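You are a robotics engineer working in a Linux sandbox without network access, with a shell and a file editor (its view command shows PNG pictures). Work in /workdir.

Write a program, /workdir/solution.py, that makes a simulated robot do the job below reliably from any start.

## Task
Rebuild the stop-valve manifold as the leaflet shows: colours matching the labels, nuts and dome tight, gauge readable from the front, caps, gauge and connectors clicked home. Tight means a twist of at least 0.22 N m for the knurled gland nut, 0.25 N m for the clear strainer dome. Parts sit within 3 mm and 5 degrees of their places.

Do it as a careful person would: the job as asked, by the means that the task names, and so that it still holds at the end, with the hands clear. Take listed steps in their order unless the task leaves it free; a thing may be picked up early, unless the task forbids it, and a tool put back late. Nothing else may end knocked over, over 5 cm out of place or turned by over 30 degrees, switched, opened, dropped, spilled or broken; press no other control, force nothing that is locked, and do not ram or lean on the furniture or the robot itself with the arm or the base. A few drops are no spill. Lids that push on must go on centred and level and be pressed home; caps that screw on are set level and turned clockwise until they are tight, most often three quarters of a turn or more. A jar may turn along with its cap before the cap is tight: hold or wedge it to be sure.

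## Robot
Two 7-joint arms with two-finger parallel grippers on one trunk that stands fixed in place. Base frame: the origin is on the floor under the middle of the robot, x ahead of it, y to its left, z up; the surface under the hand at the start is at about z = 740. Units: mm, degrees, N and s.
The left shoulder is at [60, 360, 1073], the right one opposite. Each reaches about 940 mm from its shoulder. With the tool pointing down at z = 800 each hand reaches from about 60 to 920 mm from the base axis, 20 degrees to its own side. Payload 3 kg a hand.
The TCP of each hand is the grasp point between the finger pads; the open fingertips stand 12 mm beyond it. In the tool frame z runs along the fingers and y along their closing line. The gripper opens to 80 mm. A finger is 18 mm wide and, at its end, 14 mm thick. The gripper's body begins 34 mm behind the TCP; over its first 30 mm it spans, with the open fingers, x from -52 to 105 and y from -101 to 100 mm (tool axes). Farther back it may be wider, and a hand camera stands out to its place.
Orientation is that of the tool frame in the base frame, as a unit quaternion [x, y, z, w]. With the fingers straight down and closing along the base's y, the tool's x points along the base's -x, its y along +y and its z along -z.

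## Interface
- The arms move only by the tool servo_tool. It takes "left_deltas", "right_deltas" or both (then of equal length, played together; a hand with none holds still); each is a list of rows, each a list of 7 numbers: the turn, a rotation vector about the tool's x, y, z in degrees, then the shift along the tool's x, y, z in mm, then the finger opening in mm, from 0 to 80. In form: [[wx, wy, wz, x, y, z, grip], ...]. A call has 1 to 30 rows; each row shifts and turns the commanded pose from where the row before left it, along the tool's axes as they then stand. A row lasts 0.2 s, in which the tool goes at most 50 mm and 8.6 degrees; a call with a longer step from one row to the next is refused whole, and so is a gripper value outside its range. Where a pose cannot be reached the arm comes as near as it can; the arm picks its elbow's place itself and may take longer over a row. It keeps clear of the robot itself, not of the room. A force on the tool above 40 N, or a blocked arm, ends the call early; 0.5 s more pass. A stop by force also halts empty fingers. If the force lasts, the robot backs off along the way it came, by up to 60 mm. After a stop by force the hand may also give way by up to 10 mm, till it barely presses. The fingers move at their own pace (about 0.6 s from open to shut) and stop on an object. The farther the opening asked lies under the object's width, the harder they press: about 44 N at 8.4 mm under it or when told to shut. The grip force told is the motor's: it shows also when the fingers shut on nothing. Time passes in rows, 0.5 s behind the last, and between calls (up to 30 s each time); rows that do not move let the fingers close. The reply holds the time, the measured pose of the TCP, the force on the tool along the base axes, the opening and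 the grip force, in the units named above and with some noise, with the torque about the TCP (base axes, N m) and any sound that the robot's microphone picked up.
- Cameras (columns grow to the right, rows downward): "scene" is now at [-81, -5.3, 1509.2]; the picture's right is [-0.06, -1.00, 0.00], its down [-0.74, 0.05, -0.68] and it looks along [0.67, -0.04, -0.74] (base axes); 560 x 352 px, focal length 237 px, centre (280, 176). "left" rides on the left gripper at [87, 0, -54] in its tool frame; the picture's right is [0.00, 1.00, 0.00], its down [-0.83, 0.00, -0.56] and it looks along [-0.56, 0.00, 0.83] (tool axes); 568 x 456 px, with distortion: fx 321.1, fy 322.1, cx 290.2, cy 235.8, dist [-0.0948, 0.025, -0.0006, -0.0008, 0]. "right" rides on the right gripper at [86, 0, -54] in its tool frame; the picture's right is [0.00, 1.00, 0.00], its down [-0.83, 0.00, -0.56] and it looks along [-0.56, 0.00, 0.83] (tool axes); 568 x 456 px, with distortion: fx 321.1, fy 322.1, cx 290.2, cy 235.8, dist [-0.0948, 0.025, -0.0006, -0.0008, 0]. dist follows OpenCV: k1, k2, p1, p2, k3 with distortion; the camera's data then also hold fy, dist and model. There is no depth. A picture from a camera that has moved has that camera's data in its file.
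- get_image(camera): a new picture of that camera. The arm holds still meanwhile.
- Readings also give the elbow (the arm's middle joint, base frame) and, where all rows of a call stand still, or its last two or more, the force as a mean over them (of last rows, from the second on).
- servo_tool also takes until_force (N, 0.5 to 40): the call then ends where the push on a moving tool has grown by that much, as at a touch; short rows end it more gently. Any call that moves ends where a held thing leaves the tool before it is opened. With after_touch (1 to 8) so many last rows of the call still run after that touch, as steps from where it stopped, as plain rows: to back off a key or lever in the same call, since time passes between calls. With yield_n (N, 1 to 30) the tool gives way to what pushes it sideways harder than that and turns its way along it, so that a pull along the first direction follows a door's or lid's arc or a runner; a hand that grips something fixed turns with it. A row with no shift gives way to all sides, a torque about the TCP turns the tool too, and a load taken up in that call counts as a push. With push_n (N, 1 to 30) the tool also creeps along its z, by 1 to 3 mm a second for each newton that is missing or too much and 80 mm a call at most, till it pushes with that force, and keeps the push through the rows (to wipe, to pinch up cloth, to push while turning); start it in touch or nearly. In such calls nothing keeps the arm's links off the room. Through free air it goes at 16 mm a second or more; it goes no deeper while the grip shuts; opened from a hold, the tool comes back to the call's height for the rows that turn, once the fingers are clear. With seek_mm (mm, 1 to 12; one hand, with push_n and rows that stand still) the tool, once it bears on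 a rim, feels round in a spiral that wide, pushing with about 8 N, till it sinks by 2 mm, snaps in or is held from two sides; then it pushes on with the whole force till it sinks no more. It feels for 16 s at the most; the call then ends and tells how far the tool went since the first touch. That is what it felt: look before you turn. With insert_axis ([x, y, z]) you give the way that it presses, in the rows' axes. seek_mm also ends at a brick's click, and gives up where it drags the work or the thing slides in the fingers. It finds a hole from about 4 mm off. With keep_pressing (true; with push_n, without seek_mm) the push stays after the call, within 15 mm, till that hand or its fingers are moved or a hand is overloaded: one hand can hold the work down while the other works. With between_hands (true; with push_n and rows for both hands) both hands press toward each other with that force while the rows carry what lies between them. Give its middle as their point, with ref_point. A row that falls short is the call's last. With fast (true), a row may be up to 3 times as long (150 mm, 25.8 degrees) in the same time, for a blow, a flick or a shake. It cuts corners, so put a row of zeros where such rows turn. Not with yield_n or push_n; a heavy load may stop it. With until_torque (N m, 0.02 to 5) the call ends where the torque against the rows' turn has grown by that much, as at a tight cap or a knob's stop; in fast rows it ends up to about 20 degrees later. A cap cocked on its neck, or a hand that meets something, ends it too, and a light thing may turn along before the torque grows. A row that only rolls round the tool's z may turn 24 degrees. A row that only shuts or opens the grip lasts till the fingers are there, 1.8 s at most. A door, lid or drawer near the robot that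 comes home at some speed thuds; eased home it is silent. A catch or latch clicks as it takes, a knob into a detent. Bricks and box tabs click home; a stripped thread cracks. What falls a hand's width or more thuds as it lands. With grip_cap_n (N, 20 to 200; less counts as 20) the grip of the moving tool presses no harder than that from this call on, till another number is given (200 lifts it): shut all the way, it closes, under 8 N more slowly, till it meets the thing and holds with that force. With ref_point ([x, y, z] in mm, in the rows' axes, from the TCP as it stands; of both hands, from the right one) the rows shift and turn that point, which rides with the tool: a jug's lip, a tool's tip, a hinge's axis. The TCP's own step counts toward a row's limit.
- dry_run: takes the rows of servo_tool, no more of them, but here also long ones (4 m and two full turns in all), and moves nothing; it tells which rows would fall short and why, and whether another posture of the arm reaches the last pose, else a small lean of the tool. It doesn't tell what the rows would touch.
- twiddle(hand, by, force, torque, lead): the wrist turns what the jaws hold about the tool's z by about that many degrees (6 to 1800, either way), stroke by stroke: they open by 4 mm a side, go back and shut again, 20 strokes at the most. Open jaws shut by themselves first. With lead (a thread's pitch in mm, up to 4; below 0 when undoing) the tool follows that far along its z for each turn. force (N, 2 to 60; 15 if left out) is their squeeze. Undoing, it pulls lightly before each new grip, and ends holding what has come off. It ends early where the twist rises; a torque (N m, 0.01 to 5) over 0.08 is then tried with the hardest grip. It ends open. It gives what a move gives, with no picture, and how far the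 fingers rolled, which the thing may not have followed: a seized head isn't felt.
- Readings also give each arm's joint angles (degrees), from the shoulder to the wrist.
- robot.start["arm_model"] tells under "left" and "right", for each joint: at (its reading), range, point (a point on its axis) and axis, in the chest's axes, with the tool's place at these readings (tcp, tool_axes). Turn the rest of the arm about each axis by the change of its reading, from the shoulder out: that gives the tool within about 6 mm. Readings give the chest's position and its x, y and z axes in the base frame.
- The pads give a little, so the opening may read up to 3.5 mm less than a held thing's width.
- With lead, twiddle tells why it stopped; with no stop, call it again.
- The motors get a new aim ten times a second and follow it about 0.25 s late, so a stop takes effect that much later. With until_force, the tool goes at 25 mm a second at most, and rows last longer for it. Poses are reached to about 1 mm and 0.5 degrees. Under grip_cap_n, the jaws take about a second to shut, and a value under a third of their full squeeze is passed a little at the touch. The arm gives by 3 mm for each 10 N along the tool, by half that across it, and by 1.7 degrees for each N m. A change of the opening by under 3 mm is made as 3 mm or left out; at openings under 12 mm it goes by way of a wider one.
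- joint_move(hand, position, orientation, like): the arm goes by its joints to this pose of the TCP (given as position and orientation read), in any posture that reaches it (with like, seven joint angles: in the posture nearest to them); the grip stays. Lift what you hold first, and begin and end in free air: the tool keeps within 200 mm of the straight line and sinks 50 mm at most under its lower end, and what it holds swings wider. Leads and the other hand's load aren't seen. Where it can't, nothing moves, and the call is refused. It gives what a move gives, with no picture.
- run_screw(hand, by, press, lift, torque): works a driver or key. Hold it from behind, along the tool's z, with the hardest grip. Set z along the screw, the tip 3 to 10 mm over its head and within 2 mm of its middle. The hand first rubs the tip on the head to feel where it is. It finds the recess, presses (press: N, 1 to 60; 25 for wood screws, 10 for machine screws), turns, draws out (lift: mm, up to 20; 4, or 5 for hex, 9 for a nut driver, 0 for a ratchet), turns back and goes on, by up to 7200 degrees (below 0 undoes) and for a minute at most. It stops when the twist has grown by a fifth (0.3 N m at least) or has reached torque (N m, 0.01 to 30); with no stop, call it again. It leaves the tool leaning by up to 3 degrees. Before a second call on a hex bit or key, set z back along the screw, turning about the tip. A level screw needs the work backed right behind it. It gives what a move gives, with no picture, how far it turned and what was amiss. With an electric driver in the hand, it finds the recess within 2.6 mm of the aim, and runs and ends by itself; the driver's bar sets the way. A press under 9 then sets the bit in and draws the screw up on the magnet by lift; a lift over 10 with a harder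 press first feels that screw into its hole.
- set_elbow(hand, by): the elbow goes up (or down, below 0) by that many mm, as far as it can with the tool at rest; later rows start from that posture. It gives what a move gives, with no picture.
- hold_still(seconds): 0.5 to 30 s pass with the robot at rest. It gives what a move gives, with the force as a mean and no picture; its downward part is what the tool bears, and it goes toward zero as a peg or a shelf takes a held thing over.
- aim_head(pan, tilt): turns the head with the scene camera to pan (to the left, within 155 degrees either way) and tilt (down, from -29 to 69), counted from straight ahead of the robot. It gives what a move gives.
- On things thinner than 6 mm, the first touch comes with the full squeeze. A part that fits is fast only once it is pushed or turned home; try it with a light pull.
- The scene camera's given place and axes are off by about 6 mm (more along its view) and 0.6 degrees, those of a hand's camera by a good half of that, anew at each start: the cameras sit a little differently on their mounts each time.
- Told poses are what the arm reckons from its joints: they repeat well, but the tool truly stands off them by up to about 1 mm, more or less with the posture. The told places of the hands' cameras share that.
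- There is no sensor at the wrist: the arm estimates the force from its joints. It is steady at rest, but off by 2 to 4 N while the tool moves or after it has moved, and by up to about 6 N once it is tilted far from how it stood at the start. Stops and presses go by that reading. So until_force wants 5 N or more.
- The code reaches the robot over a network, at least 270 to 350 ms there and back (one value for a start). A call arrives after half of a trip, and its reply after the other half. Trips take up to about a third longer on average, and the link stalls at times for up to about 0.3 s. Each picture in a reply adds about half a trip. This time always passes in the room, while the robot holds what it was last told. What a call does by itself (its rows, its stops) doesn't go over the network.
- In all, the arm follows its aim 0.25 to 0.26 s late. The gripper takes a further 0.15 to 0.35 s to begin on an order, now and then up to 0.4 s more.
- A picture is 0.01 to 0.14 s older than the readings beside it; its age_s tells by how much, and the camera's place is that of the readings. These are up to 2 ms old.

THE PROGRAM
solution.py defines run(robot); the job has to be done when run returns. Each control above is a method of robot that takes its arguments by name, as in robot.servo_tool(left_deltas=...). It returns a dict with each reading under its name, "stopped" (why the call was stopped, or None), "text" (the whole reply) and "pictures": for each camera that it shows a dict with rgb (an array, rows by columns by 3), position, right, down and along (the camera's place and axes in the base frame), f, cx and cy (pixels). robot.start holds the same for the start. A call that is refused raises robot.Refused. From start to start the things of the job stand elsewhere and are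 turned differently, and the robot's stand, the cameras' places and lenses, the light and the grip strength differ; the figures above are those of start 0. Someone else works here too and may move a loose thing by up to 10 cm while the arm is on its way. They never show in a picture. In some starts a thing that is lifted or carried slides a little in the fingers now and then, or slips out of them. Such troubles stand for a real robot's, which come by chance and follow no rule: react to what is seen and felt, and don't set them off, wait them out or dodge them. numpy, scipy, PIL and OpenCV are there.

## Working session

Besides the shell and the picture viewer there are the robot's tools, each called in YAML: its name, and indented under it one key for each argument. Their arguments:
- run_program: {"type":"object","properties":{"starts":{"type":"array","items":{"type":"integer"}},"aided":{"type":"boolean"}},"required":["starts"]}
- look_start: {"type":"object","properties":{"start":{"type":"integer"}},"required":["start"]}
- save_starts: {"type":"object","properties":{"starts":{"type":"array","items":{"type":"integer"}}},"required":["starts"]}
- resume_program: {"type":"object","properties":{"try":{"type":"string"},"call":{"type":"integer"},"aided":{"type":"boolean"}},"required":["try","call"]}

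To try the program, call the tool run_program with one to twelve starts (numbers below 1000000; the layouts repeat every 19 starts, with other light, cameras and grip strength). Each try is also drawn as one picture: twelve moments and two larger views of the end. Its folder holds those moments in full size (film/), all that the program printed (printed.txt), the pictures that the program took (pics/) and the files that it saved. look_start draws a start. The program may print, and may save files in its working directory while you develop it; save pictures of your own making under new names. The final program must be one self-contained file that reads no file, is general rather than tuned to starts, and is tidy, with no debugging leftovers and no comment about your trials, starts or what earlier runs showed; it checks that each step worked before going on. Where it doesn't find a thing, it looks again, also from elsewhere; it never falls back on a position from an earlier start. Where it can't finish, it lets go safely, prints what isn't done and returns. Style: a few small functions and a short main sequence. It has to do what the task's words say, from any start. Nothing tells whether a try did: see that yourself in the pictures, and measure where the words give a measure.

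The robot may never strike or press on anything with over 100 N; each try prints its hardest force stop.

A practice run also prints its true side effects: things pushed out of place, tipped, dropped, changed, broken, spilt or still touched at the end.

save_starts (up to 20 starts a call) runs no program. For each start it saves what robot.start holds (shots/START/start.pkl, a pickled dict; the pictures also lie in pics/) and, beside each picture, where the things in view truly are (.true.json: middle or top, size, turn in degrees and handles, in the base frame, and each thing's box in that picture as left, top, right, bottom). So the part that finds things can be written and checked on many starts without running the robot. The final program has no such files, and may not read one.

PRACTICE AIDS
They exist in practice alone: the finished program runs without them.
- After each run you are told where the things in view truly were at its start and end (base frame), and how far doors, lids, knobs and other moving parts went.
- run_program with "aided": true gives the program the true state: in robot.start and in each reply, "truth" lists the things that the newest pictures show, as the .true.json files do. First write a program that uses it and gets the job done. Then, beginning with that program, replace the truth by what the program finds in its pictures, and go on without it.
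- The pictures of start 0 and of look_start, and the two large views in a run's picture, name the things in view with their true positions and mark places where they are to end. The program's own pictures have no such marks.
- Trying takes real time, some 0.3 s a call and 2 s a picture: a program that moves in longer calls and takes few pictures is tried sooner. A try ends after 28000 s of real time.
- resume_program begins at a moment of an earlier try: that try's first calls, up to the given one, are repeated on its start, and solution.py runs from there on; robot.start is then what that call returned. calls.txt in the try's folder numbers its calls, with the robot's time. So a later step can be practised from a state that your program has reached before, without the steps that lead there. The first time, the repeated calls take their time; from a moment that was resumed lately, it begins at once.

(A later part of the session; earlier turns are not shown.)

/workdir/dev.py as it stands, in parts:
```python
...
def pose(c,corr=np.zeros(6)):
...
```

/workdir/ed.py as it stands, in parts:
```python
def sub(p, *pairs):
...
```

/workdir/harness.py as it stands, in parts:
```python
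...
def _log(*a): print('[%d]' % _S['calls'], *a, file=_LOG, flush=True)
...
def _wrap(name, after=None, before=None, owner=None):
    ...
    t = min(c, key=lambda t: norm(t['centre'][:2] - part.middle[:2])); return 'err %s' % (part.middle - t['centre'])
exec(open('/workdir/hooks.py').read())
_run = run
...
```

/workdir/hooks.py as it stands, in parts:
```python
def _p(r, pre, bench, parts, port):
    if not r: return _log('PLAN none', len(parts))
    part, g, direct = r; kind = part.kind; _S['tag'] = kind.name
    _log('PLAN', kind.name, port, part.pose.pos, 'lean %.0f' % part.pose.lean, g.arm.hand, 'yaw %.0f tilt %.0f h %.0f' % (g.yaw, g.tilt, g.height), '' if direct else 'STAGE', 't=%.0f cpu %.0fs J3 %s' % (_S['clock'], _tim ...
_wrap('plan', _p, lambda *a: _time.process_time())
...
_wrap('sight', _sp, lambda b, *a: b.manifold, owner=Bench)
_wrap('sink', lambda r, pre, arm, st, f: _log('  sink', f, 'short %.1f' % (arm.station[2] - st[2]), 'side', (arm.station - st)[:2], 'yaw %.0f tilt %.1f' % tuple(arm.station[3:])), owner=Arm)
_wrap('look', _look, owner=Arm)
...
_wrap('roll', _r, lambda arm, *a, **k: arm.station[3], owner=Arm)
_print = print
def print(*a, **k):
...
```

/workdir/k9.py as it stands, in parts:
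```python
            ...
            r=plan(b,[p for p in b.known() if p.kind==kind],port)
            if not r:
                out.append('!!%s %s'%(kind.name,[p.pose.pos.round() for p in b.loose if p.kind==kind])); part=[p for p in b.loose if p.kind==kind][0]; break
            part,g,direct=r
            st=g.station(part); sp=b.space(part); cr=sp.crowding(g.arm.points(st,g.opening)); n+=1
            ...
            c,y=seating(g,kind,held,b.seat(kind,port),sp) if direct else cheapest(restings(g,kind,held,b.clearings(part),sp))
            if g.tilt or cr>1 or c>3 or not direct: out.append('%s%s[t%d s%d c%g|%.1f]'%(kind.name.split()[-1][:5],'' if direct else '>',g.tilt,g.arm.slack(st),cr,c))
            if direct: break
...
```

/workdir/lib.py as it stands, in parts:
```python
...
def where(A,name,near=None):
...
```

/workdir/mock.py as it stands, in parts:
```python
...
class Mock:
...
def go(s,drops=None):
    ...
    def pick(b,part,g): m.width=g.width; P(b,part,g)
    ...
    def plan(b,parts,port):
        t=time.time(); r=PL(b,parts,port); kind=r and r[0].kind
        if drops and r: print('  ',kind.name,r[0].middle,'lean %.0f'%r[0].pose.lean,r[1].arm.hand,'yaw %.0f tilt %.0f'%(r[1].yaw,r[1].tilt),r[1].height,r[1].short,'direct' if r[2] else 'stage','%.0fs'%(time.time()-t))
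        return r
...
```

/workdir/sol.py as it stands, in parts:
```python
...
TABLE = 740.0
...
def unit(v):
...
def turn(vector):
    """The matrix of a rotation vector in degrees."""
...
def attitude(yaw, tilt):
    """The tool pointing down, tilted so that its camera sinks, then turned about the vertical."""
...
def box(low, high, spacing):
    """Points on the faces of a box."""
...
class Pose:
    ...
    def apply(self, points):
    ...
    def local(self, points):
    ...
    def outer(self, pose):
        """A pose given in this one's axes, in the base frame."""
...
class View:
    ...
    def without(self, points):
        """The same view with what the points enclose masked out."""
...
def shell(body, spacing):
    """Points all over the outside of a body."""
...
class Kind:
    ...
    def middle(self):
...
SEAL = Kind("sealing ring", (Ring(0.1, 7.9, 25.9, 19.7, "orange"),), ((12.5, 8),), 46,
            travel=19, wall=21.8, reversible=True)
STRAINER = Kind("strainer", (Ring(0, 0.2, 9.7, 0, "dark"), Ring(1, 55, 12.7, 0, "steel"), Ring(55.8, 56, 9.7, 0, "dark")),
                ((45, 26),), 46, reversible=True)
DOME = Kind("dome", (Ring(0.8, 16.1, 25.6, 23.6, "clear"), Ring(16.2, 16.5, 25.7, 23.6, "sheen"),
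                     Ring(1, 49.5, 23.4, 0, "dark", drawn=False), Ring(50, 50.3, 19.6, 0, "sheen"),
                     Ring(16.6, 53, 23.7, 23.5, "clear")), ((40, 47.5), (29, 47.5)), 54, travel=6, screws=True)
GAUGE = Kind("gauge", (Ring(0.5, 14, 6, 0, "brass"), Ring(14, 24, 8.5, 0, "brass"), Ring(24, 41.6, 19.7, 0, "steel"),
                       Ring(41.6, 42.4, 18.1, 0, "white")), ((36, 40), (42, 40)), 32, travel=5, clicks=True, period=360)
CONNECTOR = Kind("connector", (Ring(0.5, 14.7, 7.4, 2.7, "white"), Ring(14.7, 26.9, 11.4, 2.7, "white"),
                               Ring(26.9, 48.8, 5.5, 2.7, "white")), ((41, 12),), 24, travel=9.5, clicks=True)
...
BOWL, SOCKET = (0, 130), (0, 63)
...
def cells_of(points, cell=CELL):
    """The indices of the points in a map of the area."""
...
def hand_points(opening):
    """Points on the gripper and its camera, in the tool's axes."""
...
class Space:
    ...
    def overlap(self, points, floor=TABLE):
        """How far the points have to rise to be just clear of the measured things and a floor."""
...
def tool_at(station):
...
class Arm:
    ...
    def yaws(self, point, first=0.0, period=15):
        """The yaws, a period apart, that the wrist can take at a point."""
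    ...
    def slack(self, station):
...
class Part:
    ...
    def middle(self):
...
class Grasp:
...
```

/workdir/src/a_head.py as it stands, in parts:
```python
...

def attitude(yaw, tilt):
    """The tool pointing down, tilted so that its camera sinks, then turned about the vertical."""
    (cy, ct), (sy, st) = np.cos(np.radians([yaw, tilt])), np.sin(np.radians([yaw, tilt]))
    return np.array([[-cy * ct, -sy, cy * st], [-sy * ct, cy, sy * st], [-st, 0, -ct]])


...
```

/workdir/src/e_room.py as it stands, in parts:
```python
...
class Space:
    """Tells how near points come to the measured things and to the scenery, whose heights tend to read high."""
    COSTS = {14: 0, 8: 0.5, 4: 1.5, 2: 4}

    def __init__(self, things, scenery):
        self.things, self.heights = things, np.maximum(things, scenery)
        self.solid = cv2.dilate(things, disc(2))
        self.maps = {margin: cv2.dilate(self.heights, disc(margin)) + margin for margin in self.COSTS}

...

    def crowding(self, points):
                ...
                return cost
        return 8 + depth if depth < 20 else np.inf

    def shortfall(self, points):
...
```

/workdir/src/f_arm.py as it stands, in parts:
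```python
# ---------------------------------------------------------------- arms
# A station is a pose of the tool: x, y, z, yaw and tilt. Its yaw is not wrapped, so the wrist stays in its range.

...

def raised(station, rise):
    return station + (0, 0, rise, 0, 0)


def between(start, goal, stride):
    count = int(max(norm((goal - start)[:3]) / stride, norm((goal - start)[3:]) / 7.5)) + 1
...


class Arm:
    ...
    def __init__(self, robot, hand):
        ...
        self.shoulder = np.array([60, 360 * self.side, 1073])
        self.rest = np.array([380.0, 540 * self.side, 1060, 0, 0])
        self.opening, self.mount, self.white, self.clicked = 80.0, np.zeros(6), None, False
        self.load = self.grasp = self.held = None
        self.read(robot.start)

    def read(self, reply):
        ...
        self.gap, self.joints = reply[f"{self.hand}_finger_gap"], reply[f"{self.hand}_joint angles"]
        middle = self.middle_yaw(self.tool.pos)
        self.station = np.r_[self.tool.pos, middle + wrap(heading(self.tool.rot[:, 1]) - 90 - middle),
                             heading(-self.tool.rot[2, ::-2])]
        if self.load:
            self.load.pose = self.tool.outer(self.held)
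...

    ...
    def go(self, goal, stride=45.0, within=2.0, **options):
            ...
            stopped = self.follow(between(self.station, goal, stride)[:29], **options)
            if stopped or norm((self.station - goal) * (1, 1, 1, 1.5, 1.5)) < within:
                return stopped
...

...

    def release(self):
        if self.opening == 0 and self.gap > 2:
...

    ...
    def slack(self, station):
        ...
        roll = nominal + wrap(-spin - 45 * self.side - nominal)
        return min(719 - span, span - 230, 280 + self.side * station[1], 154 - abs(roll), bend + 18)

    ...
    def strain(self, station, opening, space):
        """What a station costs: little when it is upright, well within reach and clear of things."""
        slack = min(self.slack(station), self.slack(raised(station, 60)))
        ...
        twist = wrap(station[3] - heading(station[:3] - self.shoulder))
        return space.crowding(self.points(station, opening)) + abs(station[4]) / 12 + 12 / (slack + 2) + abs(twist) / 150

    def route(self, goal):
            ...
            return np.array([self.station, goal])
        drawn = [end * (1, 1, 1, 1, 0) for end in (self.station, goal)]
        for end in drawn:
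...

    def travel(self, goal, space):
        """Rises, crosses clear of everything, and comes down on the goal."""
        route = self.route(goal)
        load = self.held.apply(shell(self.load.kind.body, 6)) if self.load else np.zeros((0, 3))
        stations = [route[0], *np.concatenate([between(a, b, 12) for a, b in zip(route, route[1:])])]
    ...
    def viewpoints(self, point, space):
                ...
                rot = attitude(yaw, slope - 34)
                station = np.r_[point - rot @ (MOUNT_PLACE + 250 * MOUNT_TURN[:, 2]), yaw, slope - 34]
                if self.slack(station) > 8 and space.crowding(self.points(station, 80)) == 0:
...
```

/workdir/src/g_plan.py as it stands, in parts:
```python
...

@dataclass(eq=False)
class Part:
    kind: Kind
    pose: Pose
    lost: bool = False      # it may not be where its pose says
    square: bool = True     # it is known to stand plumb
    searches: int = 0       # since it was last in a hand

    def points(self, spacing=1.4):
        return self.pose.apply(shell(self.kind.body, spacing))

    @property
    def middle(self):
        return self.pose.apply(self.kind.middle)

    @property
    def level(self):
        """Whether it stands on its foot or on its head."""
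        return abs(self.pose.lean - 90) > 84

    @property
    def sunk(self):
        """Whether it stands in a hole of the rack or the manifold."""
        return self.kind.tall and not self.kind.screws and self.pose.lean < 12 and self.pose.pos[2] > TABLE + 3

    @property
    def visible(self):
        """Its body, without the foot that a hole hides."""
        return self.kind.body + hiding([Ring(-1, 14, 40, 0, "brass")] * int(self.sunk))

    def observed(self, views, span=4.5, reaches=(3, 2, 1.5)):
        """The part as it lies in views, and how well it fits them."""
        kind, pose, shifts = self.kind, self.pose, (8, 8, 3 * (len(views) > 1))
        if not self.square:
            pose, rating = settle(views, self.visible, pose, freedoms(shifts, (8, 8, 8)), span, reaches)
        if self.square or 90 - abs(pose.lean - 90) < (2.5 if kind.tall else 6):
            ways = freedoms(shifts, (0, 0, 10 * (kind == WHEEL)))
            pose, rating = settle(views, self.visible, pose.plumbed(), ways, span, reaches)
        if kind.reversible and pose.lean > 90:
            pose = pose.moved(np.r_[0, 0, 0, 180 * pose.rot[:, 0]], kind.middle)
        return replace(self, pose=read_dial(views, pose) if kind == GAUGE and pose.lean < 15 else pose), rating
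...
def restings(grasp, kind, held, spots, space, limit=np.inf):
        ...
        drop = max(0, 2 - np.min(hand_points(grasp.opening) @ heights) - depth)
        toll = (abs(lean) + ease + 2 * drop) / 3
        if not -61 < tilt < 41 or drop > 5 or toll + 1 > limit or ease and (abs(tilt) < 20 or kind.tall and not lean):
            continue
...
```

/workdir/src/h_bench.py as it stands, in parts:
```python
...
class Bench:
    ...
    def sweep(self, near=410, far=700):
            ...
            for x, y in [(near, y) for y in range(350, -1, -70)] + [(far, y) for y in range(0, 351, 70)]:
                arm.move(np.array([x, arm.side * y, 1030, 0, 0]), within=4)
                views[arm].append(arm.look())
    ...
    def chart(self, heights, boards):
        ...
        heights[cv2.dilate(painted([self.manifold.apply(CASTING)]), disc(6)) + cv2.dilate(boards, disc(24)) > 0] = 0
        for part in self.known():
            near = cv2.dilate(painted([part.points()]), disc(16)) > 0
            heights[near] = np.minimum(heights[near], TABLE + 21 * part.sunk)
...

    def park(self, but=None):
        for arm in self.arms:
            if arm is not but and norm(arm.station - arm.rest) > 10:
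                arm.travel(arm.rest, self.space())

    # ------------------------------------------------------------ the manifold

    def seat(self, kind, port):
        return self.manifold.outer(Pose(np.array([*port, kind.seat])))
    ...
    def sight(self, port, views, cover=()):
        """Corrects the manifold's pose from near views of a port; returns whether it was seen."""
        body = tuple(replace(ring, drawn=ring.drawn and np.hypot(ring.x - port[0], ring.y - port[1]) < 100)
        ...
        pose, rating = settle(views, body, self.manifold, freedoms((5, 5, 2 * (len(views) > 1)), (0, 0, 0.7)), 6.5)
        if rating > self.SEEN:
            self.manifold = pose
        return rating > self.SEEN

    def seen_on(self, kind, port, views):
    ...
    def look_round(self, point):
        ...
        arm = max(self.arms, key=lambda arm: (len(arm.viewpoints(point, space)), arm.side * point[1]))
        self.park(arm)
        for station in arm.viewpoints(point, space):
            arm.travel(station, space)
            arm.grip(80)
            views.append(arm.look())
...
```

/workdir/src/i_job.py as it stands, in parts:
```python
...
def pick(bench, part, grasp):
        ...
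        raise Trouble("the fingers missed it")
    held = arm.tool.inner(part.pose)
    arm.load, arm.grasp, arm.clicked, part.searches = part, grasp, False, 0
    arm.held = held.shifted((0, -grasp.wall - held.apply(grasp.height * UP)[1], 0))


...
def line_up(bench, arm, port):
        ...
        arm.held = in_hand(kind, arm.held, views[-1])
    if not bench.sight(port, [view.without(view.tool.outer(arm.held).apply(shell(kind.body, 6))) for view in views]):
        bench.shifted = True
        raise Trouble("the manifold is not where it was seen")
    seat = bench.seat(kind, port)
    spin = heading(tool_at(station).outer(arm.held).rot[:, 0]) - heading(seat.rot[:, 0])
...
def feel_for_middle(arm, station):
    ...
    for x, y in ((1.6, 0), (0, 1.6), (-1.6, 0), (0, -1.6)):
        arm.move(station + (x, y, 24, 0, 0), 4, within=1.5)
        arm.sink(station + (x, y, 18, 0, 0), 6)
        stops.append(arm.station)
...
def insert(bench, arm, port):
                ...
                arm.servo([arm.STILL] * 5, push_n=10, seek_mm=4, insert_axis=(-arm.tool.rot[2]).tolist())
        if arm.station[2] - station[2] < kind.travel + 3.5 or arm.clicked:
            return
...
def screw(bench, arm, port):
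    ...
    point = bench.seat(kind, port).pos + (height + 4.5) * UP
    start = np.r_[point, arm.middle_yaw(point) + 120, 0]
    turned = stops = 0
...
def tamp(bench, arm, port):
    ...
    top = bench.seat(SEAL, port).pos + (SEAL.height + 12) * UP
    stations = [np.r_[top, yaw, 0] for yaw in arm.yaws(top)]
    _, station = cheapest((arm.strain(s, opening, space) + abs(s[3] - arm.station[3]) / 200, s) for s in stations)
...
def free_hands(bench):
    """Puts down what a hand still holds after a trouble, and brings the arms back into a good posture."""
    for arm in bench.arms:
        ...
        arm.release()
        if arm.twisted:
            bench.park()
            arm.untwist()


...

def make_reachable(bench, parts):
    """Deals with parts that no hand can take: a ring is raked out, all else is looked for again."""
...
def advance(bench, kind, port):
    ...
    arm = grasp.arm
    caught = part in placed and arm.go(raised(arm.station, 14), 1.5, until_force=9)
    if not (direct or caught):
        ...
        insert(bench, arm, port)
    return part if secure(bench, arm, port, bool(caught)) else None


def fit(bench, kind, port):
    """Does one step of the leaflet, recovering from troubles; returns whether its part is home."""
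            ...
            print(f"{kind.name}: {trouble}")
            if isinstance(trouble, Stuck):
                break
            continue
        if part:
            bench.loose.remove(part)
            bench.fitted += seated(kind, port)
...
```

```bash
cd /workdir && python3 - <<'X'
from ed import sub
sub('f_arm.py',("bend + 18)","bend + 8)"),
("""        self.load = self.grasp = self.held = None
""","""        self.load = self.grasp = self.held = None
        self.goal, self.shunned = self.rest, np.zeros((0, 5))
"""),
('''        """What a station costs: little when it is upright, well within reach and clear of things."""''',
 '''        """What a station costs: little when it is upright, well within reach, clear of things and free of troubles."""'''),
("""        return space.crowding(self.points(station, opening)) + abs(station[4]) / 12 + 12 / (slack + 2) + abs(twist) / 150
""","""        troubles = np.exp(-np.square((self.shunned - station) / (50, 50, 1000, 25, 12)).sum(1)).sum()
        return (space.crowding(self.points(station, opening)) + 8 * troubles
                + abs(station[4]) / 12 + 12 / (slack + 2) + abs(twist) / 150)
"""),
("""        route = self.route(goal)
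        load =""","""        self.goal, route = goal, self.route(goal)
        load ="""),
("""    def release(self):""","""    def resists(self):
        \"\"\"Whether the held part stays where it is under a light pull.\"\"\"
        return bool(self.go(raised(self.station, 14), 1.5, until_force=9))

    def release(self):"""))
sub('g_plan.py',("(8, 8, 3 * (len(views) > 1))","(8, 8, 3 * (len(views) > 1 and self.kind != DOME))"),
("""        toll = (abs(lean) + ease + 2 * drop) / 3
        if not -61 < tilt < 41 or drop > 5 or""","""        toll = (abs(lean) + ease + drop ** 2 / 2) / 3
        if not -61 < tilt < 41 or drop > 14 or"""))
sub('e_room.py',("COSTS = {14: 0, 8: 0.5, 4: 1.5, 2: 4}","COSTS = {14: 0, 8: 0.5, 4: 1.5, 2: 4, 0: 7}"),
("""        return 8 + depth if depth < 20 else np.inf
""","""        if depth > 15:
            depth = 6 + max(0, np.max(self.core[cells] - heights))
        return 8 + depth if depth < 21 else np.inf
"""),
("""        self.solid = cv2.dilate(things, disc(2))
""","""        self.solid, self.core = cv2.dilate(things, disc(2)), cv2.erode(scenery, disc(2))
"""))
sub('h_bench.py',("""        for part in self.known():
            near =""","""        heights[(cv2.dilate(boards, np.ones((25, 71))) > 0) & (heights < TABLE + 45)] = 0
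        for part in self.known():
            near ="""),
("""    def park(self, but=None):
        for arm in self.arms:
            if arm is not but and norm(arm.station - arm.rest) > 10:
                arm.travel(arm.rest, self.space())
""","""    def park(self, but=None):
        \"\"\"Brings the arms to rest in a good posture; one may stay out if its posture is good.\"\"\"
        for arm in self.arms:
            if (arm is not but or arm.twisted) and norm(arm.station - arm.rest) > 10:
                arm.travel(arm.rest, self.space())
            if arm.twisted:
                arm.untwist()
"""),
('''from near views of a port; returns whether it was seen."""''','''from near views of a port."""'''),
("""        if rating > self.SEEN:
            self.manifold = pose
        return rating > self.SEEN
""","""        if rating < self.SEEN:
            self.shifted = True
            raise Trouble("the manifold is not where it was seen")
        self.manifold = pose
"""),
("""        self.park(arm)
        for station in arm.viewpoints(point, space):
            arm.travel""","""        for station in arm.viewpoints(point, space):
            self.park(arm)
            arm.travel"""))
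sub('i_job.py',("""    if not bench.sight(port, [view.without(view.tool.outer(arm.held).apply(shell(kind.body, 6))) for view in views]):
        bench.shifted = True
        raise Trouble("the manifold is not where it was seen")
""","""    bench.sight(port, [view.without(view.tool.outer(arm.held).apply(shell(kind.body, 6))) for view in views])
"""),
("kind.travel + 3.5 or arm.clicked:","kind.travel + 3.5 or arm.clicked or arm.resists():"),
("caught = part in placed and arm.go(raised(arm.station, 14), 1.5, until_force=9)","caught = part in placed and arm.resists()"),
("bool(caught))","caught)"),
('''    """Puts down what a hand still holds after a trouble, and brings the arms back into a good posture."""''','''    """Puts down what a hand still holds after a trouble."""'''),
("""        if arm.twisted:
            bench.park()
            arm.untwist()
""",""),
("""            if isinstance(trouble, Stuck):
                break
""","""            if isinstance(trouble, Stuck):
                break
            for arm in bench.arms:
                arm.shunned = np.vstack([arm.shunned, arm.goal])
"""))
X
python3 build.py; cat k8.py; (for s in 17 0 2; do python3 k8.py $s; done > a.txt 2>&1 & for s in 18 8 6; do python3 k8.py $s; done > b.txt 2>&1; wait); cat a.txt b.txt
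```

```text
from data import *
from sol import *
import sol,sys,time,types
def bench_of(s):
    V,T=views(s)
    start={h+'_'+k:v for h,y in(('left',540),('right',-540)) for k,v in dict(position=[380,y,1060],orientation=[0,1,0,0],finger_gap=80).items()}
    start.update({h+'_joint angles':[0]*7 for h in('left','right')})
    b=Bench(types.SimpleNamespace(start=start)); M=pickle.load(open('mounts2.pkl','rb'))
    sol.calibrate=lambda vs: vs[0].mount
    b.survey({b.arms[0]:V['left'],b.arms[1]:V['right']}); return b
if __name__=='__main__':
  import os; os.makedirs('benches',exist_ok=True)
  for s in map(int,sys.argv[1:]):
    b=bench_of(s); pickle.dump(b,open('benches/%d.pkl'%s,'wb')); T=views(s)[1]; out=[]
    for p in b.known():
        c=[t for t in T if p.kind.name.split()[-1] in t['name'] and (p.kind.name.split()[0] in t['name'] or p.kind.name.split()[0] not in ('red','blue','green'))]
        e=min((norm(t['centre'][:2]-p.middle[:2]) for t in c),default=-1)
        if e>2.5 or e<0: out.append('%s %s %.0f'%(p.kind.name,p.middle.round(),e))
    print(s,len(b.known()),b.manifold.pos.round(1),out,flush=True)
17 19 [650.7 -61.5 739.2] ['gauge [ 737. -233.  767.] -1']
0 19 [700.8  37.7 739.9] ['dome [795. 284. 766.] -1', 'gauge [ 797. -117.  769.] -1']
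2 19 [650.9 -61.  738.2] ['gauge [ 737. -229.  766.] -1']
18 19 [ 701.5 -112.   738.9] ['dome [821. 124. 766.] -1', 'gauge [ 786. -283.  768.] -1', 'connector [ 788. -218.  772.] 50']
8 19 [ 700.8 -111.9  739.5] ['dome [867. 145. 766.] -1', 'gauge [ 788. -257.  767.] -1', 'connector [ 790. -192.  772.] 50']
6 19 [700.9  38.6 740. ] ['dome [850. 302. 766.] -1', 'gauge [789. -94. 769.] -1']
```

```bash
cd /workdir && (python3 k9.py 17 0 2 > a.txt 2>&1 & (python3 t38.py; python3 k9.py 8 6) > b.txt 2>&1; wait); cat a.txt b.txt
```

```text
17 21 19s cartr>[t-35 s24 c24.9931|3.1] cartr[t5 s34 c0.5|2.7] nut>[t0 s47 c0|0.3] gauge[t0 s52 c1.5|1.3] conne[t0 s57 c1.5|1.8] conne[t0 s34 c1.5|1.0]
0 21 19s cartr[t10 s9 c0|1.1] ring>[t0 s40 c0|0.4] strai>[t-55 s4 c7|4.7] gauge[t0 s25 c1.5|1.8] conne[t-10 s15 c0.5|1.8]
2 20 15s cartr[t5 s16 c0.5|2.2] cartr[t5 s53 c0|2.7] dome>[t5 s2 c0.5|0.9] gauge[t0 s52 c4|1.2]
[ 924.75159523 -363.58904998  740.83533002] None
right 179.99999999999997 35 [1.5, 1.5] 9.968963733321019
[ 898.40159523 -363.58904998  740.83533002] ('right', np.float64(7.105427357601002e-15), 25, -21.8, np.float64(4.0), False, np.float64(14.017107404270632))
8 22 19s cartr>[t40 s3 c7|4.1] cartr[t-25 s8 c0|2.3] nut>[t0 s42 c0.5|0.4] dome>[t15 s12 c0|1.9] gauge[t0 s40 c1.5|1.5] conne[t0 s40 c1.5|1.8] conne[t0 s54 c1.5|1.0]
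6 20 18s cartr[t-25 s11 c4|2.8] cartr[t10 s10 c0.5|1.2] nut[t0 s47 c1.5|2.1] ring>[t0 s53 c0|0.4] strai[t5 s12 c0|0.7] gauge[t0 s27 c4|1.7] conne[t-5 s15 c1.5|1.6] conne[t0 s4 c4|0.8]
```

```bash
cd /workdir && cat > t45.py <<'X'
from data import *; from sol import *
np.set_printoptions(precision=1,suppress=True,linewidth=200)
def why(b,p,g,opening):
    arm=g.arm; sp=b.space(p); st=g.station(p); pts=arm.points(st,opening); tool=tool_at(st)
    d=sp.maps[2][cells_of(pts)]-pts[:,2]; k=np.argsort(-d)[:1]
    return '%s h%d w%d s%d slack %.1f cover %.1f crowd %.1f'%(st,g.height,g.wall,g.short,arm.slack(st),g.cover(p),sp.crowding(pts)),[(tool.local(pts[i]).round(),pts[i].round(),round(float(d[i]))) for i in k]
def top(b,p,n=6):
    sp=b.space(p); c=[x for arm in b.arms for tilt in range(-60,41,5) for x in grasps(arm,p,tilt,sp)]
    for cost,g in sorted(c,key=lambda x:x[0])[:n]: print('%.1f +%.1f'%(cost,cheapest(restings(g,p.kind,g.held(p),b.clearings(p),sp))[0]),*why(b,p,g,g.opening))
if __name__=='__main__':
    b=pickle.load(open('benches/17.pkl','rb')); p=min(b.loose,key=lambda p:norm(p.middle[:2]-(895,178)))
    top(b,p); print(*why(b,p,Grasp(b.arms[0],-60,30,46,10),21))
    for x in (880,930,980): print(x,np.flatnonzero(np.diff(b.scenery[cells_of(np.c_[np.full(150,x),np.arange(100,400,2)])]>790))*2+102)
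    b=pickle.load(open('benches/18.pkl','rb')); p=[q for q in b.loose if q.kind==SEAL][0]
    b.loose=[q for q in b.loose if q.kind in (SEAL,STRAINER,DOME,GAUGE,CONNECTOR)]
    for x in (898,885,870):
        p.pose.pos[0]=x; print(x); top(b,p,3)
X
python3 t45.py
```

```text
33.2 +3.1 [ 888.   177.6  788.5 -180.   -35. ] h46 w0 s5 slack 24.5 cover 5.5 crowd 25.0 [(array([ 9., 31., -7.]), array([891., 147., 799.]), 39)]
34.0 +3.5 [ 892.8  177.6  794.5 -180.   -40. ] h46 w0 s0 slack 18.8 cover 3.5 crowd 26.2 [(array([ 9., 30., -7.]), array([895., 147., 806.]), 39)]
[894.  178.9 787.6 -60.   30. ] h46 w0 s0 slack 3.6 cover 9.5 crowd inf [(array([ 21., 102., -81.]), array([953., 281., 847.]), 110)]
880 [148 282]
930 [148 282]
980 [148 282]
898
18.0 +3.0 [ 896.7 -385.4  756.7    0.    25. ] h12 w-21 s0 slack 28.9 cover 4.0 crowd 14.0 [(array([ -9., -24.,  12.]), array([ 910., -409.,  750.]), 36)]
18.4 +3.4 [ 896.5 -385.4  757.     0.    30. ] h12 w-21 s0 slack 26.9 cover 4.0 crowd 14.0 [(array([ -9., -24.,  11.]), array([ 910., -409.,  752.]), 38)]
18.6 +2.6 [ 897.  -385.4  756.4    0.    20. ] h12 w-21 s0 slack 18.4 cover 4.0 crowd 14.9 [(array([ -9., -24.,  11.]), array([ 909., -409.,  749.]), 38)]
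885
7.1 +2.7 [ 877.9 -384.3  757.   165.   -30. ] h12 w21 s0 slack 25.3 cover 4.0 crowd 1.5 [(array([ 9., 23., 11.]), array([ 885., -410.,  752.]), -7)]
7.4 +3.1 [ 877.7 -384.2  757.1  165.   -35. ] h12 w21 s0 slack 18.6 cover 4.5 crowd 1.5 [(array([ 9., 23., 12.]), array([ 885., -411.,  753.]), -8)]
7.6 +2.6 [ 878.4 -384.4  756.4  -15.    20. ] h12 w-21 s0 slack 35.1 cover 4.0 crowd 4.0 [(array([ -9., -24.,  11.]), array([ 884., -410.,  749.]), -4)]
870
3.3 +0.4 [ 848.2 -363.6  756.3  -90.     0. ] h12 w-21 s0 slack 10.3 cover 3.5 crowd 0.0 [(array([ 86., -14., -50.]), array([ 834., -278.,  806.]), -49)]
3.3 +0.4 [ 848.2 -363.6  756.3   90.     0. ] h12 w21 s0 slack 10.3 cover 3.5 crowd 0.0 [(array([-52.,  14., -45.]), array([ 834., -312.,  801.]), -44)]
3.4 +1.5 [ 863.9 -384.5  756.3  -15.    10. ] h12 w-21 s0 slack 24.6 cover 4.0 crowd 0.5 [(array([-21., 102., -34.]), array([ 905., -290.,  793.]), -19)]
```

```bash
cd /workdir && cat > t46.py <<'X'
from data import *; from sol import *
import sol,sys
np.set_printoptions(precision=1,suppress=True)
def att(yaw,tilt,bank): return attitude(yaw,tilt)@turn([bank,0,0])
sol.tool_at=lambda s:Pose(s[:3],att(s[3],s[4],s[5]))
@cache
def hp(opening):
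    zs=np.r_[11.5,np.arange(9,-35,-3.)]; outer=np.interp(-zs,[-11.5,6,23,24,36],[14,14.3,26,27,27])
    f=np.array([(x,opening/2+o,z) for z,o in zip(zs,outer) for x in (-9,0,9)])
    return np.concatenate([f,f*(1,-1,1),box((-21,-102,-90),(21,102,-34),7),box((-21,-70,-115),(21,70,-90),9),box((-52,-14,-82),(-27,14,-45),7),box((74,-14,-83),(110,14,-50),7),box((21,-14,-115),(95,14,-70),9)])
sol.hand_points=hp
def sdf(P,foot,e0,e1):
    dn=(foot+.577*(P[:,2]-740)-P[:,0])*.866; dy=np.minimum(P[:,1]-e0,e1-P[:,1])
    return np.minimum(np.where((dn>0)&(dy>0),np.hypot(dn,dy),np.maximum(dn,dy)),P[:,2]-738).min()
b=pickle.load(open('benches/17.pkl','rb')); arm=b.arms[0]; print([np.arange(800,900,2)[np.argmax(b.scenery[cells_of(np.c_[np.arange(801,900,2),np.full(50,y)])]>740)] for y in (100,140,290,330)])
res=[]
for yaw in arm.yaws(np.array([895,178,770]),period=7.5):
  for tilt in range(-70,46,5):
    for bank in range(-25,26,5):
      rot=att(yaw,tilt,bank)
      for (h,w),short in itertools.product(((33,14),(46,10),(52,7)),(0,5)):
        st=np.r_[np.array([895,178,740+h])-3*rot[:,2]-short*unit(rot[:,2]*(1,1,0)),yaw,tilt,bank]
        sl=arm.slack(st)
        if sl<1: continue
        res.append((sdf(arm.points(st,w+8),836,149,283),yaw,tilt,bank,h,short,sl,np.degrees(np.arcsin(rot[2,1]))))
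for bk in range(0,26,5):
    for x in sorted([x for x in res if abs(x[3])==bk],key=lambda x:-x[0])[:4]: print('clear %.1f yaw %.0f tilt %d bank %d h%d short %d slack %.0f padlean %.0f'%x)
X
time python3 t46.py
```

```text
[np.int64(838), np.int64(838), np.int64(828), np.int64(828)]
clear 1.3 yaw -188 tilt -50 bank 0 h52 short 5 slack 2 padlean 0
clear 1.1 yaw -188 tilt -45 bank 0 h52 short 5 slack 9 padlean 0
clear 1.1 yaw -8 tilt 45 bank 0 h52 short 5 slack 9 padlean 0
clear 0.7 yaw -188 tilt -40 bank 0 h52 short 5 slack 15 padlean 0
clear 7.9 yaw -68 tilt 25 bank -5 h52 short 5 slack 6 padlean 5
clear 6.8 yaw -68 tilt 25 bank -5 h46 short 5 slack 5 padlean 5
clear 3.6 yaw -60 tilt 25 bank -5 h52 short 0 slack 9 padlean 5
clear 3.4 yaw -68 tilt 30 bank -5 h52 short 0 slack 8 padlean 4
clear 8.0 yaw -68 tilt 25 bank -10 h52 short 5 slack 18 padlean 9
clear 6.6 yaw -68 tilt 25 bank -10 h46 short 5 slack 16 padlean 9
clear 5.4 yaw -68 tilt 30 bank -10 h52 short 0 slack 18 padlean 9
clear 4.6 yaw -68 tilt 30 bank -10 h46 short 0 slack 17 padlean 9
clear 21.0 yaw 82 tilt -20 bank 15 h52 short 5 slack 1 padlean -14
clear 17.8 yaw 90 tilt -25 bank 15 h52 short 5 slack 9 padlean -14
clear 17.1 yaw 82 tilt -15 bank 15 h46 short 5 slack 1 padlean -14
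clear 17.1 yaw 82 tilt -15 bank 15 h52 short 5 slack 2 padlean -14
clear 21.3 yaw 82 tilt -20 bank 20 h52 short 5 slack 15 padlean -19
clear 21.2 yaw 82 tilt -20 bank 20 h46 short 5 slack 14 padlean -19
clear 19.3 yaw 82 tilt -15 bank 20 h46 short 5 slack 14 padlean -19
clear 19.3 yaw 82 tilt -15 bank 20 h52 short 5 slack 15 padlean -19
clear 20.7 yaw 82 tilt -15 bank 25 h52 short 5 slack 27 padlean -24
clear 20.7 yaw 82 tilt -15 bank 25 h46 short 5 slack 26 padlean -24
clear 20.5 yaw 82 tilt -20 bank 25 h52 short 5 slack 26 padlean -23
clear 20.4 yaw 82 tilt -20 bank 25 h46 short 5 slack 25 padlean -23
real	0m8.545s
user	0m8.616s
sys	0m0.103s
```

```bash
cd /workdir && python3 - <<'X'
from ed import sub
sub('a_head.py',('''def attitude(yaw, tilt):
    """The tool pointing down, tilted so that its camera sinks, then turned about the vertical."""
    (cy, ct), (sy, st) = np.cos(np.radians([yaw, tilt])), np.sin(np.radians([yaw, tilt]))
    return np.array([[-cy * ct, -sy, cy * st], [-sy * ct, cy, sy * st], [-st, 0, -ct]])
''','''def attitude(yaw, tilt, bank=0.0):
    """The tool pointing down, banked about its x, tilted so that its camera sinks, then turned about the vertical."""
    (cy, ct, cb), (sy, st, sb) = np.cos(np.radians([yaw, tilt, bank])), np.sin(np.radians([yaw, tilt, bank]))
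    unbanked = np.array([[-cy * ct, -sy, cy * st], [-sy * ct, cy, sy * st], [-st, 0, -ct]])
    return unbanked @ np.array([[1, 0, 0], [0, cb, -sb], [0, sb, cb]])
'''))
sub('f_arm.py',("x, y, z, yaw and tilt. Its yaw is not wrapped, so the wrist stays in its range.","x, y, z, yaw, tilt, bank. Its yaw is not wrapped, so the wrist stays in its range."),
("""def raised(station, rise):
    return station + (0, 0, rise, 0, 0)
""","""def station_at(point, yaw=0.0, tilt=0.0, bank=0.0):
    return np.array([*point, yaw, tilt, bank], float)


def raised(station, rise):
    return station + (0, 0, rise, 0, 0, 0)
"""),
("np.array([380.0, 540 * self.side, 1060, 0, 0])","station_at((380, 540 * self.side, 1060))"),
("np.zeros((0, 5))","np.zeros((0, 6))"),
("""        middle = self.middle_yaw(self.tool.pos)
        self.station = np.r_[self.tool.pos, middle + wrap(heading(self.tool.rot[:, 1]) - 90 - middle),
                             heading(-self.tool.rot[2, ::-2])]
""","""        middle, rot = self.middle_yaw(self.tool.pos), self.tool.rot
        self.station = station_at(self.tool.pos, middle + wrap(heading(-rot[:, 0]) - middle),
                                  np.degrees(np.arcsin(-rot[2, 0])), heading(-rot[2, :0:-1]))
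"""),
("(1, 1, 1, 1.5, 1.5)","(1, 1, 1, 1.5, 1.5, 1.5)"),
("(50, 50, 1000, 25, 12)","(50, 50, 1000, 25, 12, 12)"),
("[end * (1, 1, 1, 1, 0) for end in","[station_at(end[:3], end[3]) for end in"),
("np.r_[point - rot @ (MOUNT_PLACE + 250 * MOUNT_TURN[:, 2]), yaw, slope - 34]","station_at(point - rot @ (MOUNT_PLACE + 250 * MOUNT_TURN[:, 2]), yaw, slope - 34)"))
sub('h_bench.py',("np.array([x, arm.side * y, 1030, 0, 0])","station_at((x, arm.side * y, 1030))"))
s=open('src/g_plan.py').read()
a=s.index('@dataclass\nclass Grasp'); 
s=s[:a]+'''@dataclass
class Grasp:
    arm: Arm
    yaw: float
    tilt: float
    bank: float
    height: float           # of the pads' middle on the part
    width: float
    wall: float = 0.0       # how far the pads are off the part's axis, along their closing line
    short: float = 0.0      # how far they stop short of it
    lowest: float = 0.0     # the height under which the tool would touch something

    PLAY = 11

    @property
    def opening(self):
        return self.width + self.PLAY

    def station(self, part):
        yaw = self.yaw + (not part.level) * np.clip(wrap(heading(part.pose.rot[:, 2]) - self.yaw, 180), -15, 15)
        ahead, across, _ = attitude(yaw, 0).T
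        x, y, z = (part.pose.apply(self.height * UP) + self.wall * across + np.sign(self.tilt) * self.short * ahead
                   - 3 * attitude(yaw, self.tilt, self.bank)[:, 2])
        return station_at((x, y, max(z, self.lowest)), yaw, self.tilt, self.bank)

    def held(self, part, station=None):
        """The part's pose to the tool once the fingers, shut at a station, have squared and centred it."""
        held = tool_at((self.station(part) if station is None else station)[:5]).inner(part.pose)
        return held.shifted((0, -self.wall - held.apply(self.height * UP)[1], 0))

    def cover(self, part):
        """How much of the part's length lies between the pads; nothing if the part would meet the palm."""
        held, body = self.held(part), part.kind.body
        heights = np.arange(0, part.kind.height, 0.5)
        gripped = np.any([(heights > ring.bottom) & (heights < ring.top)
                          for ring in body if self.wall or abs(2 * ring.outer - self.width) < 3], 0)
        x, _, z = held.apply(heights[gripped, None] * UP).T
        return np.sum((np.abs(x) < 8) & (np.abs(z - 3) < 8.5)) / 2 * (held.apply(shell(body, 6))[:, 2].min() > -31)


@dataclass
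class Move:
    """Taking a part to its seat, or first to a clearing."""
    cost: float = np.inf
    part: Part = None
    grasp: Grasp = None
    direct: bool = False


def grasps(arm, part, tilt, bank, space):
    """The ways in which an arm can take a part at a tilt and a bank, each with its cost."""
    kind, floor = part.kind, max(TABLE, part.points(6)[:, 2].min() - 1)
    yaws = arm.yaws(part.middle) if part.level else arm.yaws(part.middle, heading(part.pose.rot[:, 2]), 180)
    shorts = (0, 5) if abs(tilt) > 25 and part.level else (0,)
    for yaw, grip, wall, short in itertools.product(yaws, kind.grips, {kind.wall, -kind.wall}, shorts):
        grasp = Grasp(arm, yaw, tilt, bank, *grip, wall, short)
        station = grasp.station(part)
        if arm.slack(station) > 1:
            grasp.lowest = station[2] + space.overlap(tool_at(station).apply(hand_points(grasp.opening)), floor) + 1
            cover = grasp.cover(part)
            strain = arm.strain(grasp.station(part), grasp.opening, space) if cover >= 3 else np.inf
            if strain < np.inf:
                yield strain + 6 / cover + short / 3 + kind.grips.index(grip), grasp


def holding(held, foot, yaw):
    """The station that stands a part, held in this pose to the tool, upright on a point."""
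    tilt = heading(-held.rot[::-2, 2])
    return station_at(foot - attitude(yaw, tilt) @ held.pos, yaw, tilt)


def cheapest(options):
    return min(options, key=lambda option: option[0], default=(np.inf, None))


def seating(grasp, kind, held, seat, space):
    """The cheapest yaw at which to bring a held part to its seat, with its cost."""
    arm, foot = grasp.arm, seat.pos + 22 * bool(kind.wall) * UP
    spin = heading(tool_at(holding(held, foot, 0)).outer(held).rot[:, 0])
    yaws = arm.yaws(foot, heading(seat.rot[:, 0]) - spin, kind.period) if kind.period else arm.yaws(foot)
    return cheapest((arm.strain(holding(held, foot, yaw), grasp.opening, space), yaw) for yaw in yaws)


def restings(grasp, kind, held, spots, space, limit=np.inf):
    """The stations at which a held part can be let go on the table, each with its cost; upright is cheapest."""
    arm, upright = grasp.arm, holding(held, UP, 0)[4]
    for lean, ease in itertools.product((0, -90, 90, 180), (0, 6, 12)):
        tilt = wrap(upright + lean) - ease * np.sign(wrap(upright + lean))
        heights = attitude(0, tilt)[2]
        depth = -np.min(held.apply(shell(kind.body, 3)) @ heights)
        drop = max(0, 2 - np.min(hand_points(grasp.opening) @ heights) - depth)
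        toll = (abs(lean) + ease + drop ** 2 / 2) / 3
        needless = ease and (abs(tilt) < 20 or kind.tall and not lean)
        if not -61 < tilt < 41 or drop > 14 or toll + 1 > limit or needless:
            continue
        for spot in spots:
            for yaw in arm.yaws(spot, period=30):
                aside = attitude(yaw, tilt) @ held.apply(kind.middle) * (1, 1, 0)
                station = station_at(spot - aside + (depth + drop) * UP, yaw, tilt)
                cost = arm.strain(station, grasp.opening, space) + toll
                if abs(lean) == 90 and cost < np.inf:
                    cost += arm.strain(station_at(spot + 28 * UP, yaw, -55 if lean < 0 else 35), grasp.opening, space)
                yield cost, station


def best_move(bench, part, seat, best):
    """The cheapest move of a part toward its seat, unless the best so far is cheaper."""
    kind, space, spots = part.kind, bench.space(part), bench.clearings(part)
    plain = [Grasp(arm, 0, 0, 0, *kind.grips[0], kind.wall) for arm in bench.arms]
    least = min(12, *(seating(grasp, replace(kind, period=0), grasp.held(Part(kind, seat)), seat, space)[0]
                      for grasp in plain))
    for tilt, bank in sorted(itertools.product(range(-60, 41, 5), (0, -18, 18)), key=lambda pair: slant(*pair)):
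        if slant(tilt, bank) + least > best.cost:
            break
        direct = part.pose.lean < 6 and not bank and (tilt == 0 if kind.screws or kind.wall else -26 < tilt < 21)
        options = [option for arm in bench.arms for option in grasps(arm, part, tilt, bank, space)]
        for cost, grasp in sorted(options, key=lambda option: option[0]):
            held, rest = grasp.held(part), np.inf
            if direct and cost + least < best.cost:
                rest = seating(grasp, kind, held, seat, space)[0]
            detour = least + 6
            detour += cheapest(restings(grasp, kind, held, spots, space, min(rest, best.cost - cost) - detour))[0]
            if cost + min(rest, detour) < best.cost:
                best = Move(cost + min(rest, detour), part, grasp, rest <= detour)
    return best


def plan(bench, parts, port):
    """The cheapest move of any of the parts toward a port."""
    best = Move()
    for part in parts:
        best = best_move(bench, part, bench.seat(part.kind, port), best)
    return best


def raking(bench, part):
    """The cheapest way to hook the shut, slanting fingers into the ring and draw it back: start and end, or None."""
    space, options = bench.space(part), []
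    for arm, tilt, length in itertools.product(bench.arms, (-45, -30), (35, 50, 70)):
        for yaw in arm.yaws(part.middle):
            hooks = [Grasp(arm, yaw, tilt, 0, 15.2, -Grasp.PLAY, short=short) for short in (4, length / 2, length)]
            cost = sum(arm.strain(hook.station(part), 0, space) for hook in hooks)
            options += [(cost - length / 10, hooks[::2])] if cost < np.inf else []
    return cheapest(options)[1]
'''
open('src/g_plan.py','w').write(s)
sub('f_arm.py',("""def between(start""","""def slant(tilt, bank):
    \"\"\"What it costs that the tool is not upright.\"\"\"
    return abs(tilt) / 12 + abs(bank) / 3


def between(start"""),("+ abs(station[4]) / 12 + 12","+ slant(*station[4:]) + 12"))
sub('i_job.py',("""    held = arm.tool.inner(part.pose)
    arm.load, arm.grasp, arm.clicked, part.searches = part, grasp, False, 0
    arm.held = held.shifted((0, -grasp.wall - held.apply(grasp.height * UP)[1], 0))
""","""    arm.load, arm.grasp, arm.held = part, grasp, grasp.held(part, arm.station)
    arm.clicked, part.searches = False, 0
"""),
("station + (x, y, 24, 0, 0)","station + station_at((x, y, 24))"),("station + (x, y, 18, 0, 0)","station + station_at((x, y, 18))"),
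("np.r_[point, arm.middle_yaw(point) + 120, 0]","station_at(point, arm.middle_yaw(point) + 120)"),
("[np.r_[top, yaw, 0] for","[station_at(top, yaw) for"))
s=open('src/i_job.py').read()
a=s.index('def make_reachable'); b=s.index('def fit(')
s=s[:a]+'''def carry_out(bench, move, port):
    """Takes a part to a clearing or to its port. Returns whether it is home."""
    arm, on_port = move.grasp.arm, bench.rise(move.part, port) < 25
    pick(bench, move.part, move.grasp)
    if on_port and arm.resists():
        return secure(bench, arm, port, caught=True)
    if not move.direct:
        set_down(bench, arm)
        return False
    insert(bench, arm, port)
    return secure(bench, arm, port, caught=False)


def advance(bench, kind, port):
    """Makes one move toward filling a port. Returns the part once it is home."""
    parts = [part for part in bench.loose if part.kind == kind]
    known = [part for part in parts if not part.lost]
    placed = [part for part in known if bench.rise(part, port) < 25]
    if placed and bench.rise(placed[0], port) < 3 and not (kind.clicks or kind.screws):
        return placed[0]
    move = plan(bench, placed or known, port)
    hooks = kind.wall and known and not placed and known[0].level and move.cost > 20 and raking(bench, known[0])
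    if hooks:
        return rake(bench, known[0], *hooks)
    if move.part:
        return move.part if carry_out(bench, move, port) else None
    for part in parts:
        part.lost = True
    raise (Trouble if any(part.searches < 3 for part in parts) else Stuck)("none is seen where a hand can take it")


'''+s[b:]
open('src/i_job.py','w').write(s)
# dev tools
h=open('hooks.py').read()
h=h.replace("if not r: return _log('PLAN none', len(parts))\n    part, g, direct = r;","if not r.part: return _log('PLAN none', len(parts))\n    part, g, direct = r.part, r.grasp, r.direct;").replace("'yaw %.0f tilt %.0f h %.0f' % (g.yaw, g.tilt, g.height)","'yaw %.0f tilt %.0f%s h %.0f c%.0f' % (g.yaw, g.tilt, ' BANK' * bool(g.bank), g.height, r.cost)").replace("tuple(arm.station[3:])","tuple(arm.station[3:5])")
h=h.replace("_print = print","_wrap('rake', lambda r, pre, b, part, h, e: _log('  RAKED', part.middle, h.yaw, h.tilt, e.short))\n_wrap('resists', lambda r, pre, arm: _log('  PULL', r), owner=Arm)\n_wrap('untwist', lambda r, pre, arm: _log('  untwist', pre, arm.joints), lambda arm: arm.joints, owner=Arm)\n_print = print")
open('hooks.py','w').write(h)
k=open('k9.py').read()
k=k.replace("if not r:","if not r.part:").replace("part,g,direct=r","part,g,direct=r.part,r.grasp,r.direct").replace("g.tilt or cr>1","g.tilt or g.bank or cr>1").replace("'%s%s[t%d s%d c%g|%.1f]'%(kind.name.split()[-1][:5],'' if direct else '>',g.tilt,g.arm.slack(st),cr,c)","'%s%s[t%d%s s%d c%.1f|%.1f=%.0f]'%(kind.name.split()[-1][:5],'' if direct else '>',g.tilt,' B'*bool(g.bank),g.arm.slack(st),cr,c,r.cost)")
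open('k9.py','w').write(k)
m=open('mock.py').read()
m=m.replace("kind=r and r[0].kind","kind=r.part and r.part.kind").replace("if drops and r:","if drops and r.part:").replace("r[0].","r.part.").replace("r[1].","r.grasp.").replace("r[2] else","r.direct else").replace("r.grasp.short,","r.grasp.short,r.grasp.bank,")
open('mock.py','w').write(m)
X
cat > t38.py <<'X'
from data import *; from sol import *
b=pickle.load(open('benches/18.pkl','rb')); p=[q for q in b.loose if q.kind==SEAL][0]
b.loose=[q for q in b.loose if q.kind in (SEAL,STRAINER,DOME,GAUGE,CONNECTOR)]
for k in range(4):
    r=plan(b,[p],BOWL); g=r.grasp; print(p.pose.pos,r.cost,g and (g.arm.hand,g.yaw,g.tilt,g.bank,g.wall,g.cover(p),r.direct,b.space(p).crowding(g.arm.points(g.station(p),19))))
    if r.cost<20: break
    h,e=raking(b,p); print(h.arm.hand,h.yaw,h.tilt,e.short,[b.space(p).crowding(h.arm.points(g.station(p),0)) for g in (h,e)],h.arm.slack(h.station(p)))
    p.pose=p.pose.shifted(.85*(e.station(p)-h.station(p))[:3])
X
python3 build.py; (for s in 17 0 2; do python3 k8.py $s; done >/dev/null;  python3 k9.py 17 0 2) > a.txt 2>&1 & (for s in 18 8 6; do python3 k8.py $s; done >/dev/null; python3 t38.py; python3 k9.py 8 6) > b.txt 2>&1; wait; cat a.txt b.txt
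```

```text
17 21 18s cartr>[t20 B s24 c8.4|2.4=30] cartr[t5 s34 c0.5|2.7=5] nut>[t0 s47 c0.0|0.3=10] gauge[t0 s52 c1.5|1.3=4] conne[t0 s57 c1.5|1.8=4] conne[t0 s34 c1.5|1.0=4]
0 21 18s cartr[t10 s9 c0.0|1.1=5] ring>[t0 s40 c0.0|0.4=11] strai>[t-55 s4 c7.0|4.7=28] gauge[t0 s25 c1.5|1.8=5] conne[t-10 s15 c0.5|1.8=5]
2 20 16s cartr[t5 s16 c0.5|2.2=4] cartr[t5 s53 c0.0|2.7=4] dome>[t5 s2 c0.5|0.9=11] gauge[t0 s52 c4.0|1.2=6]
[ 924.75159523 -363.58904998  740.83533002] inf None
right 179.99999999999997 -45 35 [1.5, 1.5] 9.968963733319672
[ 898.40159523 -363.58904998  740.83533002] 28.71663187294748 ('right', np.float64(0.0), 25, 0, -21.8, np.float64(4.0), np.False_, np.float64(14.017107404270632))
right 180.0 -30 35 [0, 4] 18.39375627502193
[ 872.05159523 -363.58904998  740.83533002] 5.183878962362715 ('right', np.float64(-90.0), 0, 0, -21.8, np.float64(3.5), np.True_, 0)
8 22 21s cartr>[t40 s3 c7.0|4.1=28] cartr[t-25 s8 c0.0|2.3=8] nut>[t0 s42 c0.5|0.4=10] dome>[t15 s12 c0.0|1.9=11] gauge[t0 s40 c1.5|1.5=5] conne[t0 s40 c1.5|1.8=4] conne[t0 s54 c1.5|1.0=4]
6 20 18s cartr[t-25 s11 c4.0|2.8=13] cartr[t10 s10 c0.5|1.2=5] nut[t0 s47 c1.5|2.1=5] ring>[t0 s53 c0.0|0.4=10] strai[t5 s12 c0.0|0.7=2] gauge[t0 s27 c4.0|1.7=9] conne[t-5 s15 c1.5|1.6=6] conne[t0 s4 c4.0|0.8=7]
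```

```bash
cd /workdir && cat > t47.py <<'X'
from t45 import *
b=pickle.load(open('benches/17.pkl','rb')); p=min(b.loose,key=lambda p:norm(p.middle[:2]-(895,178)))
sp=b.space(p); c=[x for arm in b.arms for tilt in range(-60,41,5) for bank in (-18,18) for x in grasps(arm,p,tilt,bank,sp)]
for cost,g in sorted(c,key=lambda x:x[0])[:6]: print('%.1f +%.1f'%(cost,cheapest(restings(g,p.kind,g.held(p),b.clearings(p),sp))[0]),*why(b,p,g,g.opening))
a=b.arms[0]; print(a.yaws(p.middle))
for yaw in (75,82,90):
  for tilt in (-15,-20): g=Grasp(a,yaw,tilt,18,46,10); print(*why(b,p,g,21),a.slack(raised(g.station(p),60)))
X
python3 t47.py
```

```text
19.4 +2.4 [893.4 178.  792.7 -60.   20.  -18. ] h46 w0 s0 slack 24.1 cover 4.0 crowd 8.4 [(array([-52.,  14., -45.]), array([909., 149., 855.]), 11)]
26.9 +1.1 [894.  178.4 792.6  75.  -10.   18. ] h46 w0 s0 slack 2.3 cover 3.5 crowd 14.0 [(array([  21., -102.,  -34.]), array([975., 147., 859.]), 124)]
40.0 +1.8 [893.5 177.8 793.3 -60.   15.  -18. ] h46 w0 s0 slack 17.2 cover 3.0 crowd 28.8 [(array([-52.,  14., -45.]), array([912., 145., 852.]), 24)]
[  -0.   15.   30.   45.   60.   75.   90. -195. -180. -165. -150. -135. -120. -105.  -90.  -75.  -60.  -45.  -30.  -15.]
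[894.  178.6 787.7  75.  -15.   18. ] h46 w0 s0 slack -0.2 cover 8.5 crowd inf [(array([  0.,  95., -34.]), array([797., 205., 791.]), 4)] 7.192920293808015
[894.1 178.8 787.7  75.  -20.   18. ] h46 w0 s0 slack -2.3 cover 9.0 crowd inf [(array([ -7.,  88., -34.]), array([805., 211., 790.]), 5)] 5.249981010729016
[893.9 178.5 787.7  82.  -15.   18. ] h46 w0 s0 slack 5.0 cover 8.5 crowd inf [(array([ -0., 102., -34.]), array([787., 194., 789.]), 6)] 12.660975421549892
[893.9 178.7 787.7  82.  -20.   18. ] h46 w0 s0 slack 4.5 cover 9.0 crowd inf [(array([-14.,  88., -34.]), array([802., 207., 788.]), 7)] 12.533936413628453
[893.8 178.4 787.7  90.  -15.   18. ] h46 w0 s0 slack 9.7 cover 8.5 crowd inf [(array([-14., 102., -34.]), array([786., 192., 785.]), 10)] 16.200070681918163
[893.8 178.6 787.7  90.  -20.   18. ] h46 w0 s0 slack 11.1 cover 9.0 crowd inf [(array([-21.,  95., -34.]), array([793., 199., 783.]), 12)] 19.52808102852896
```

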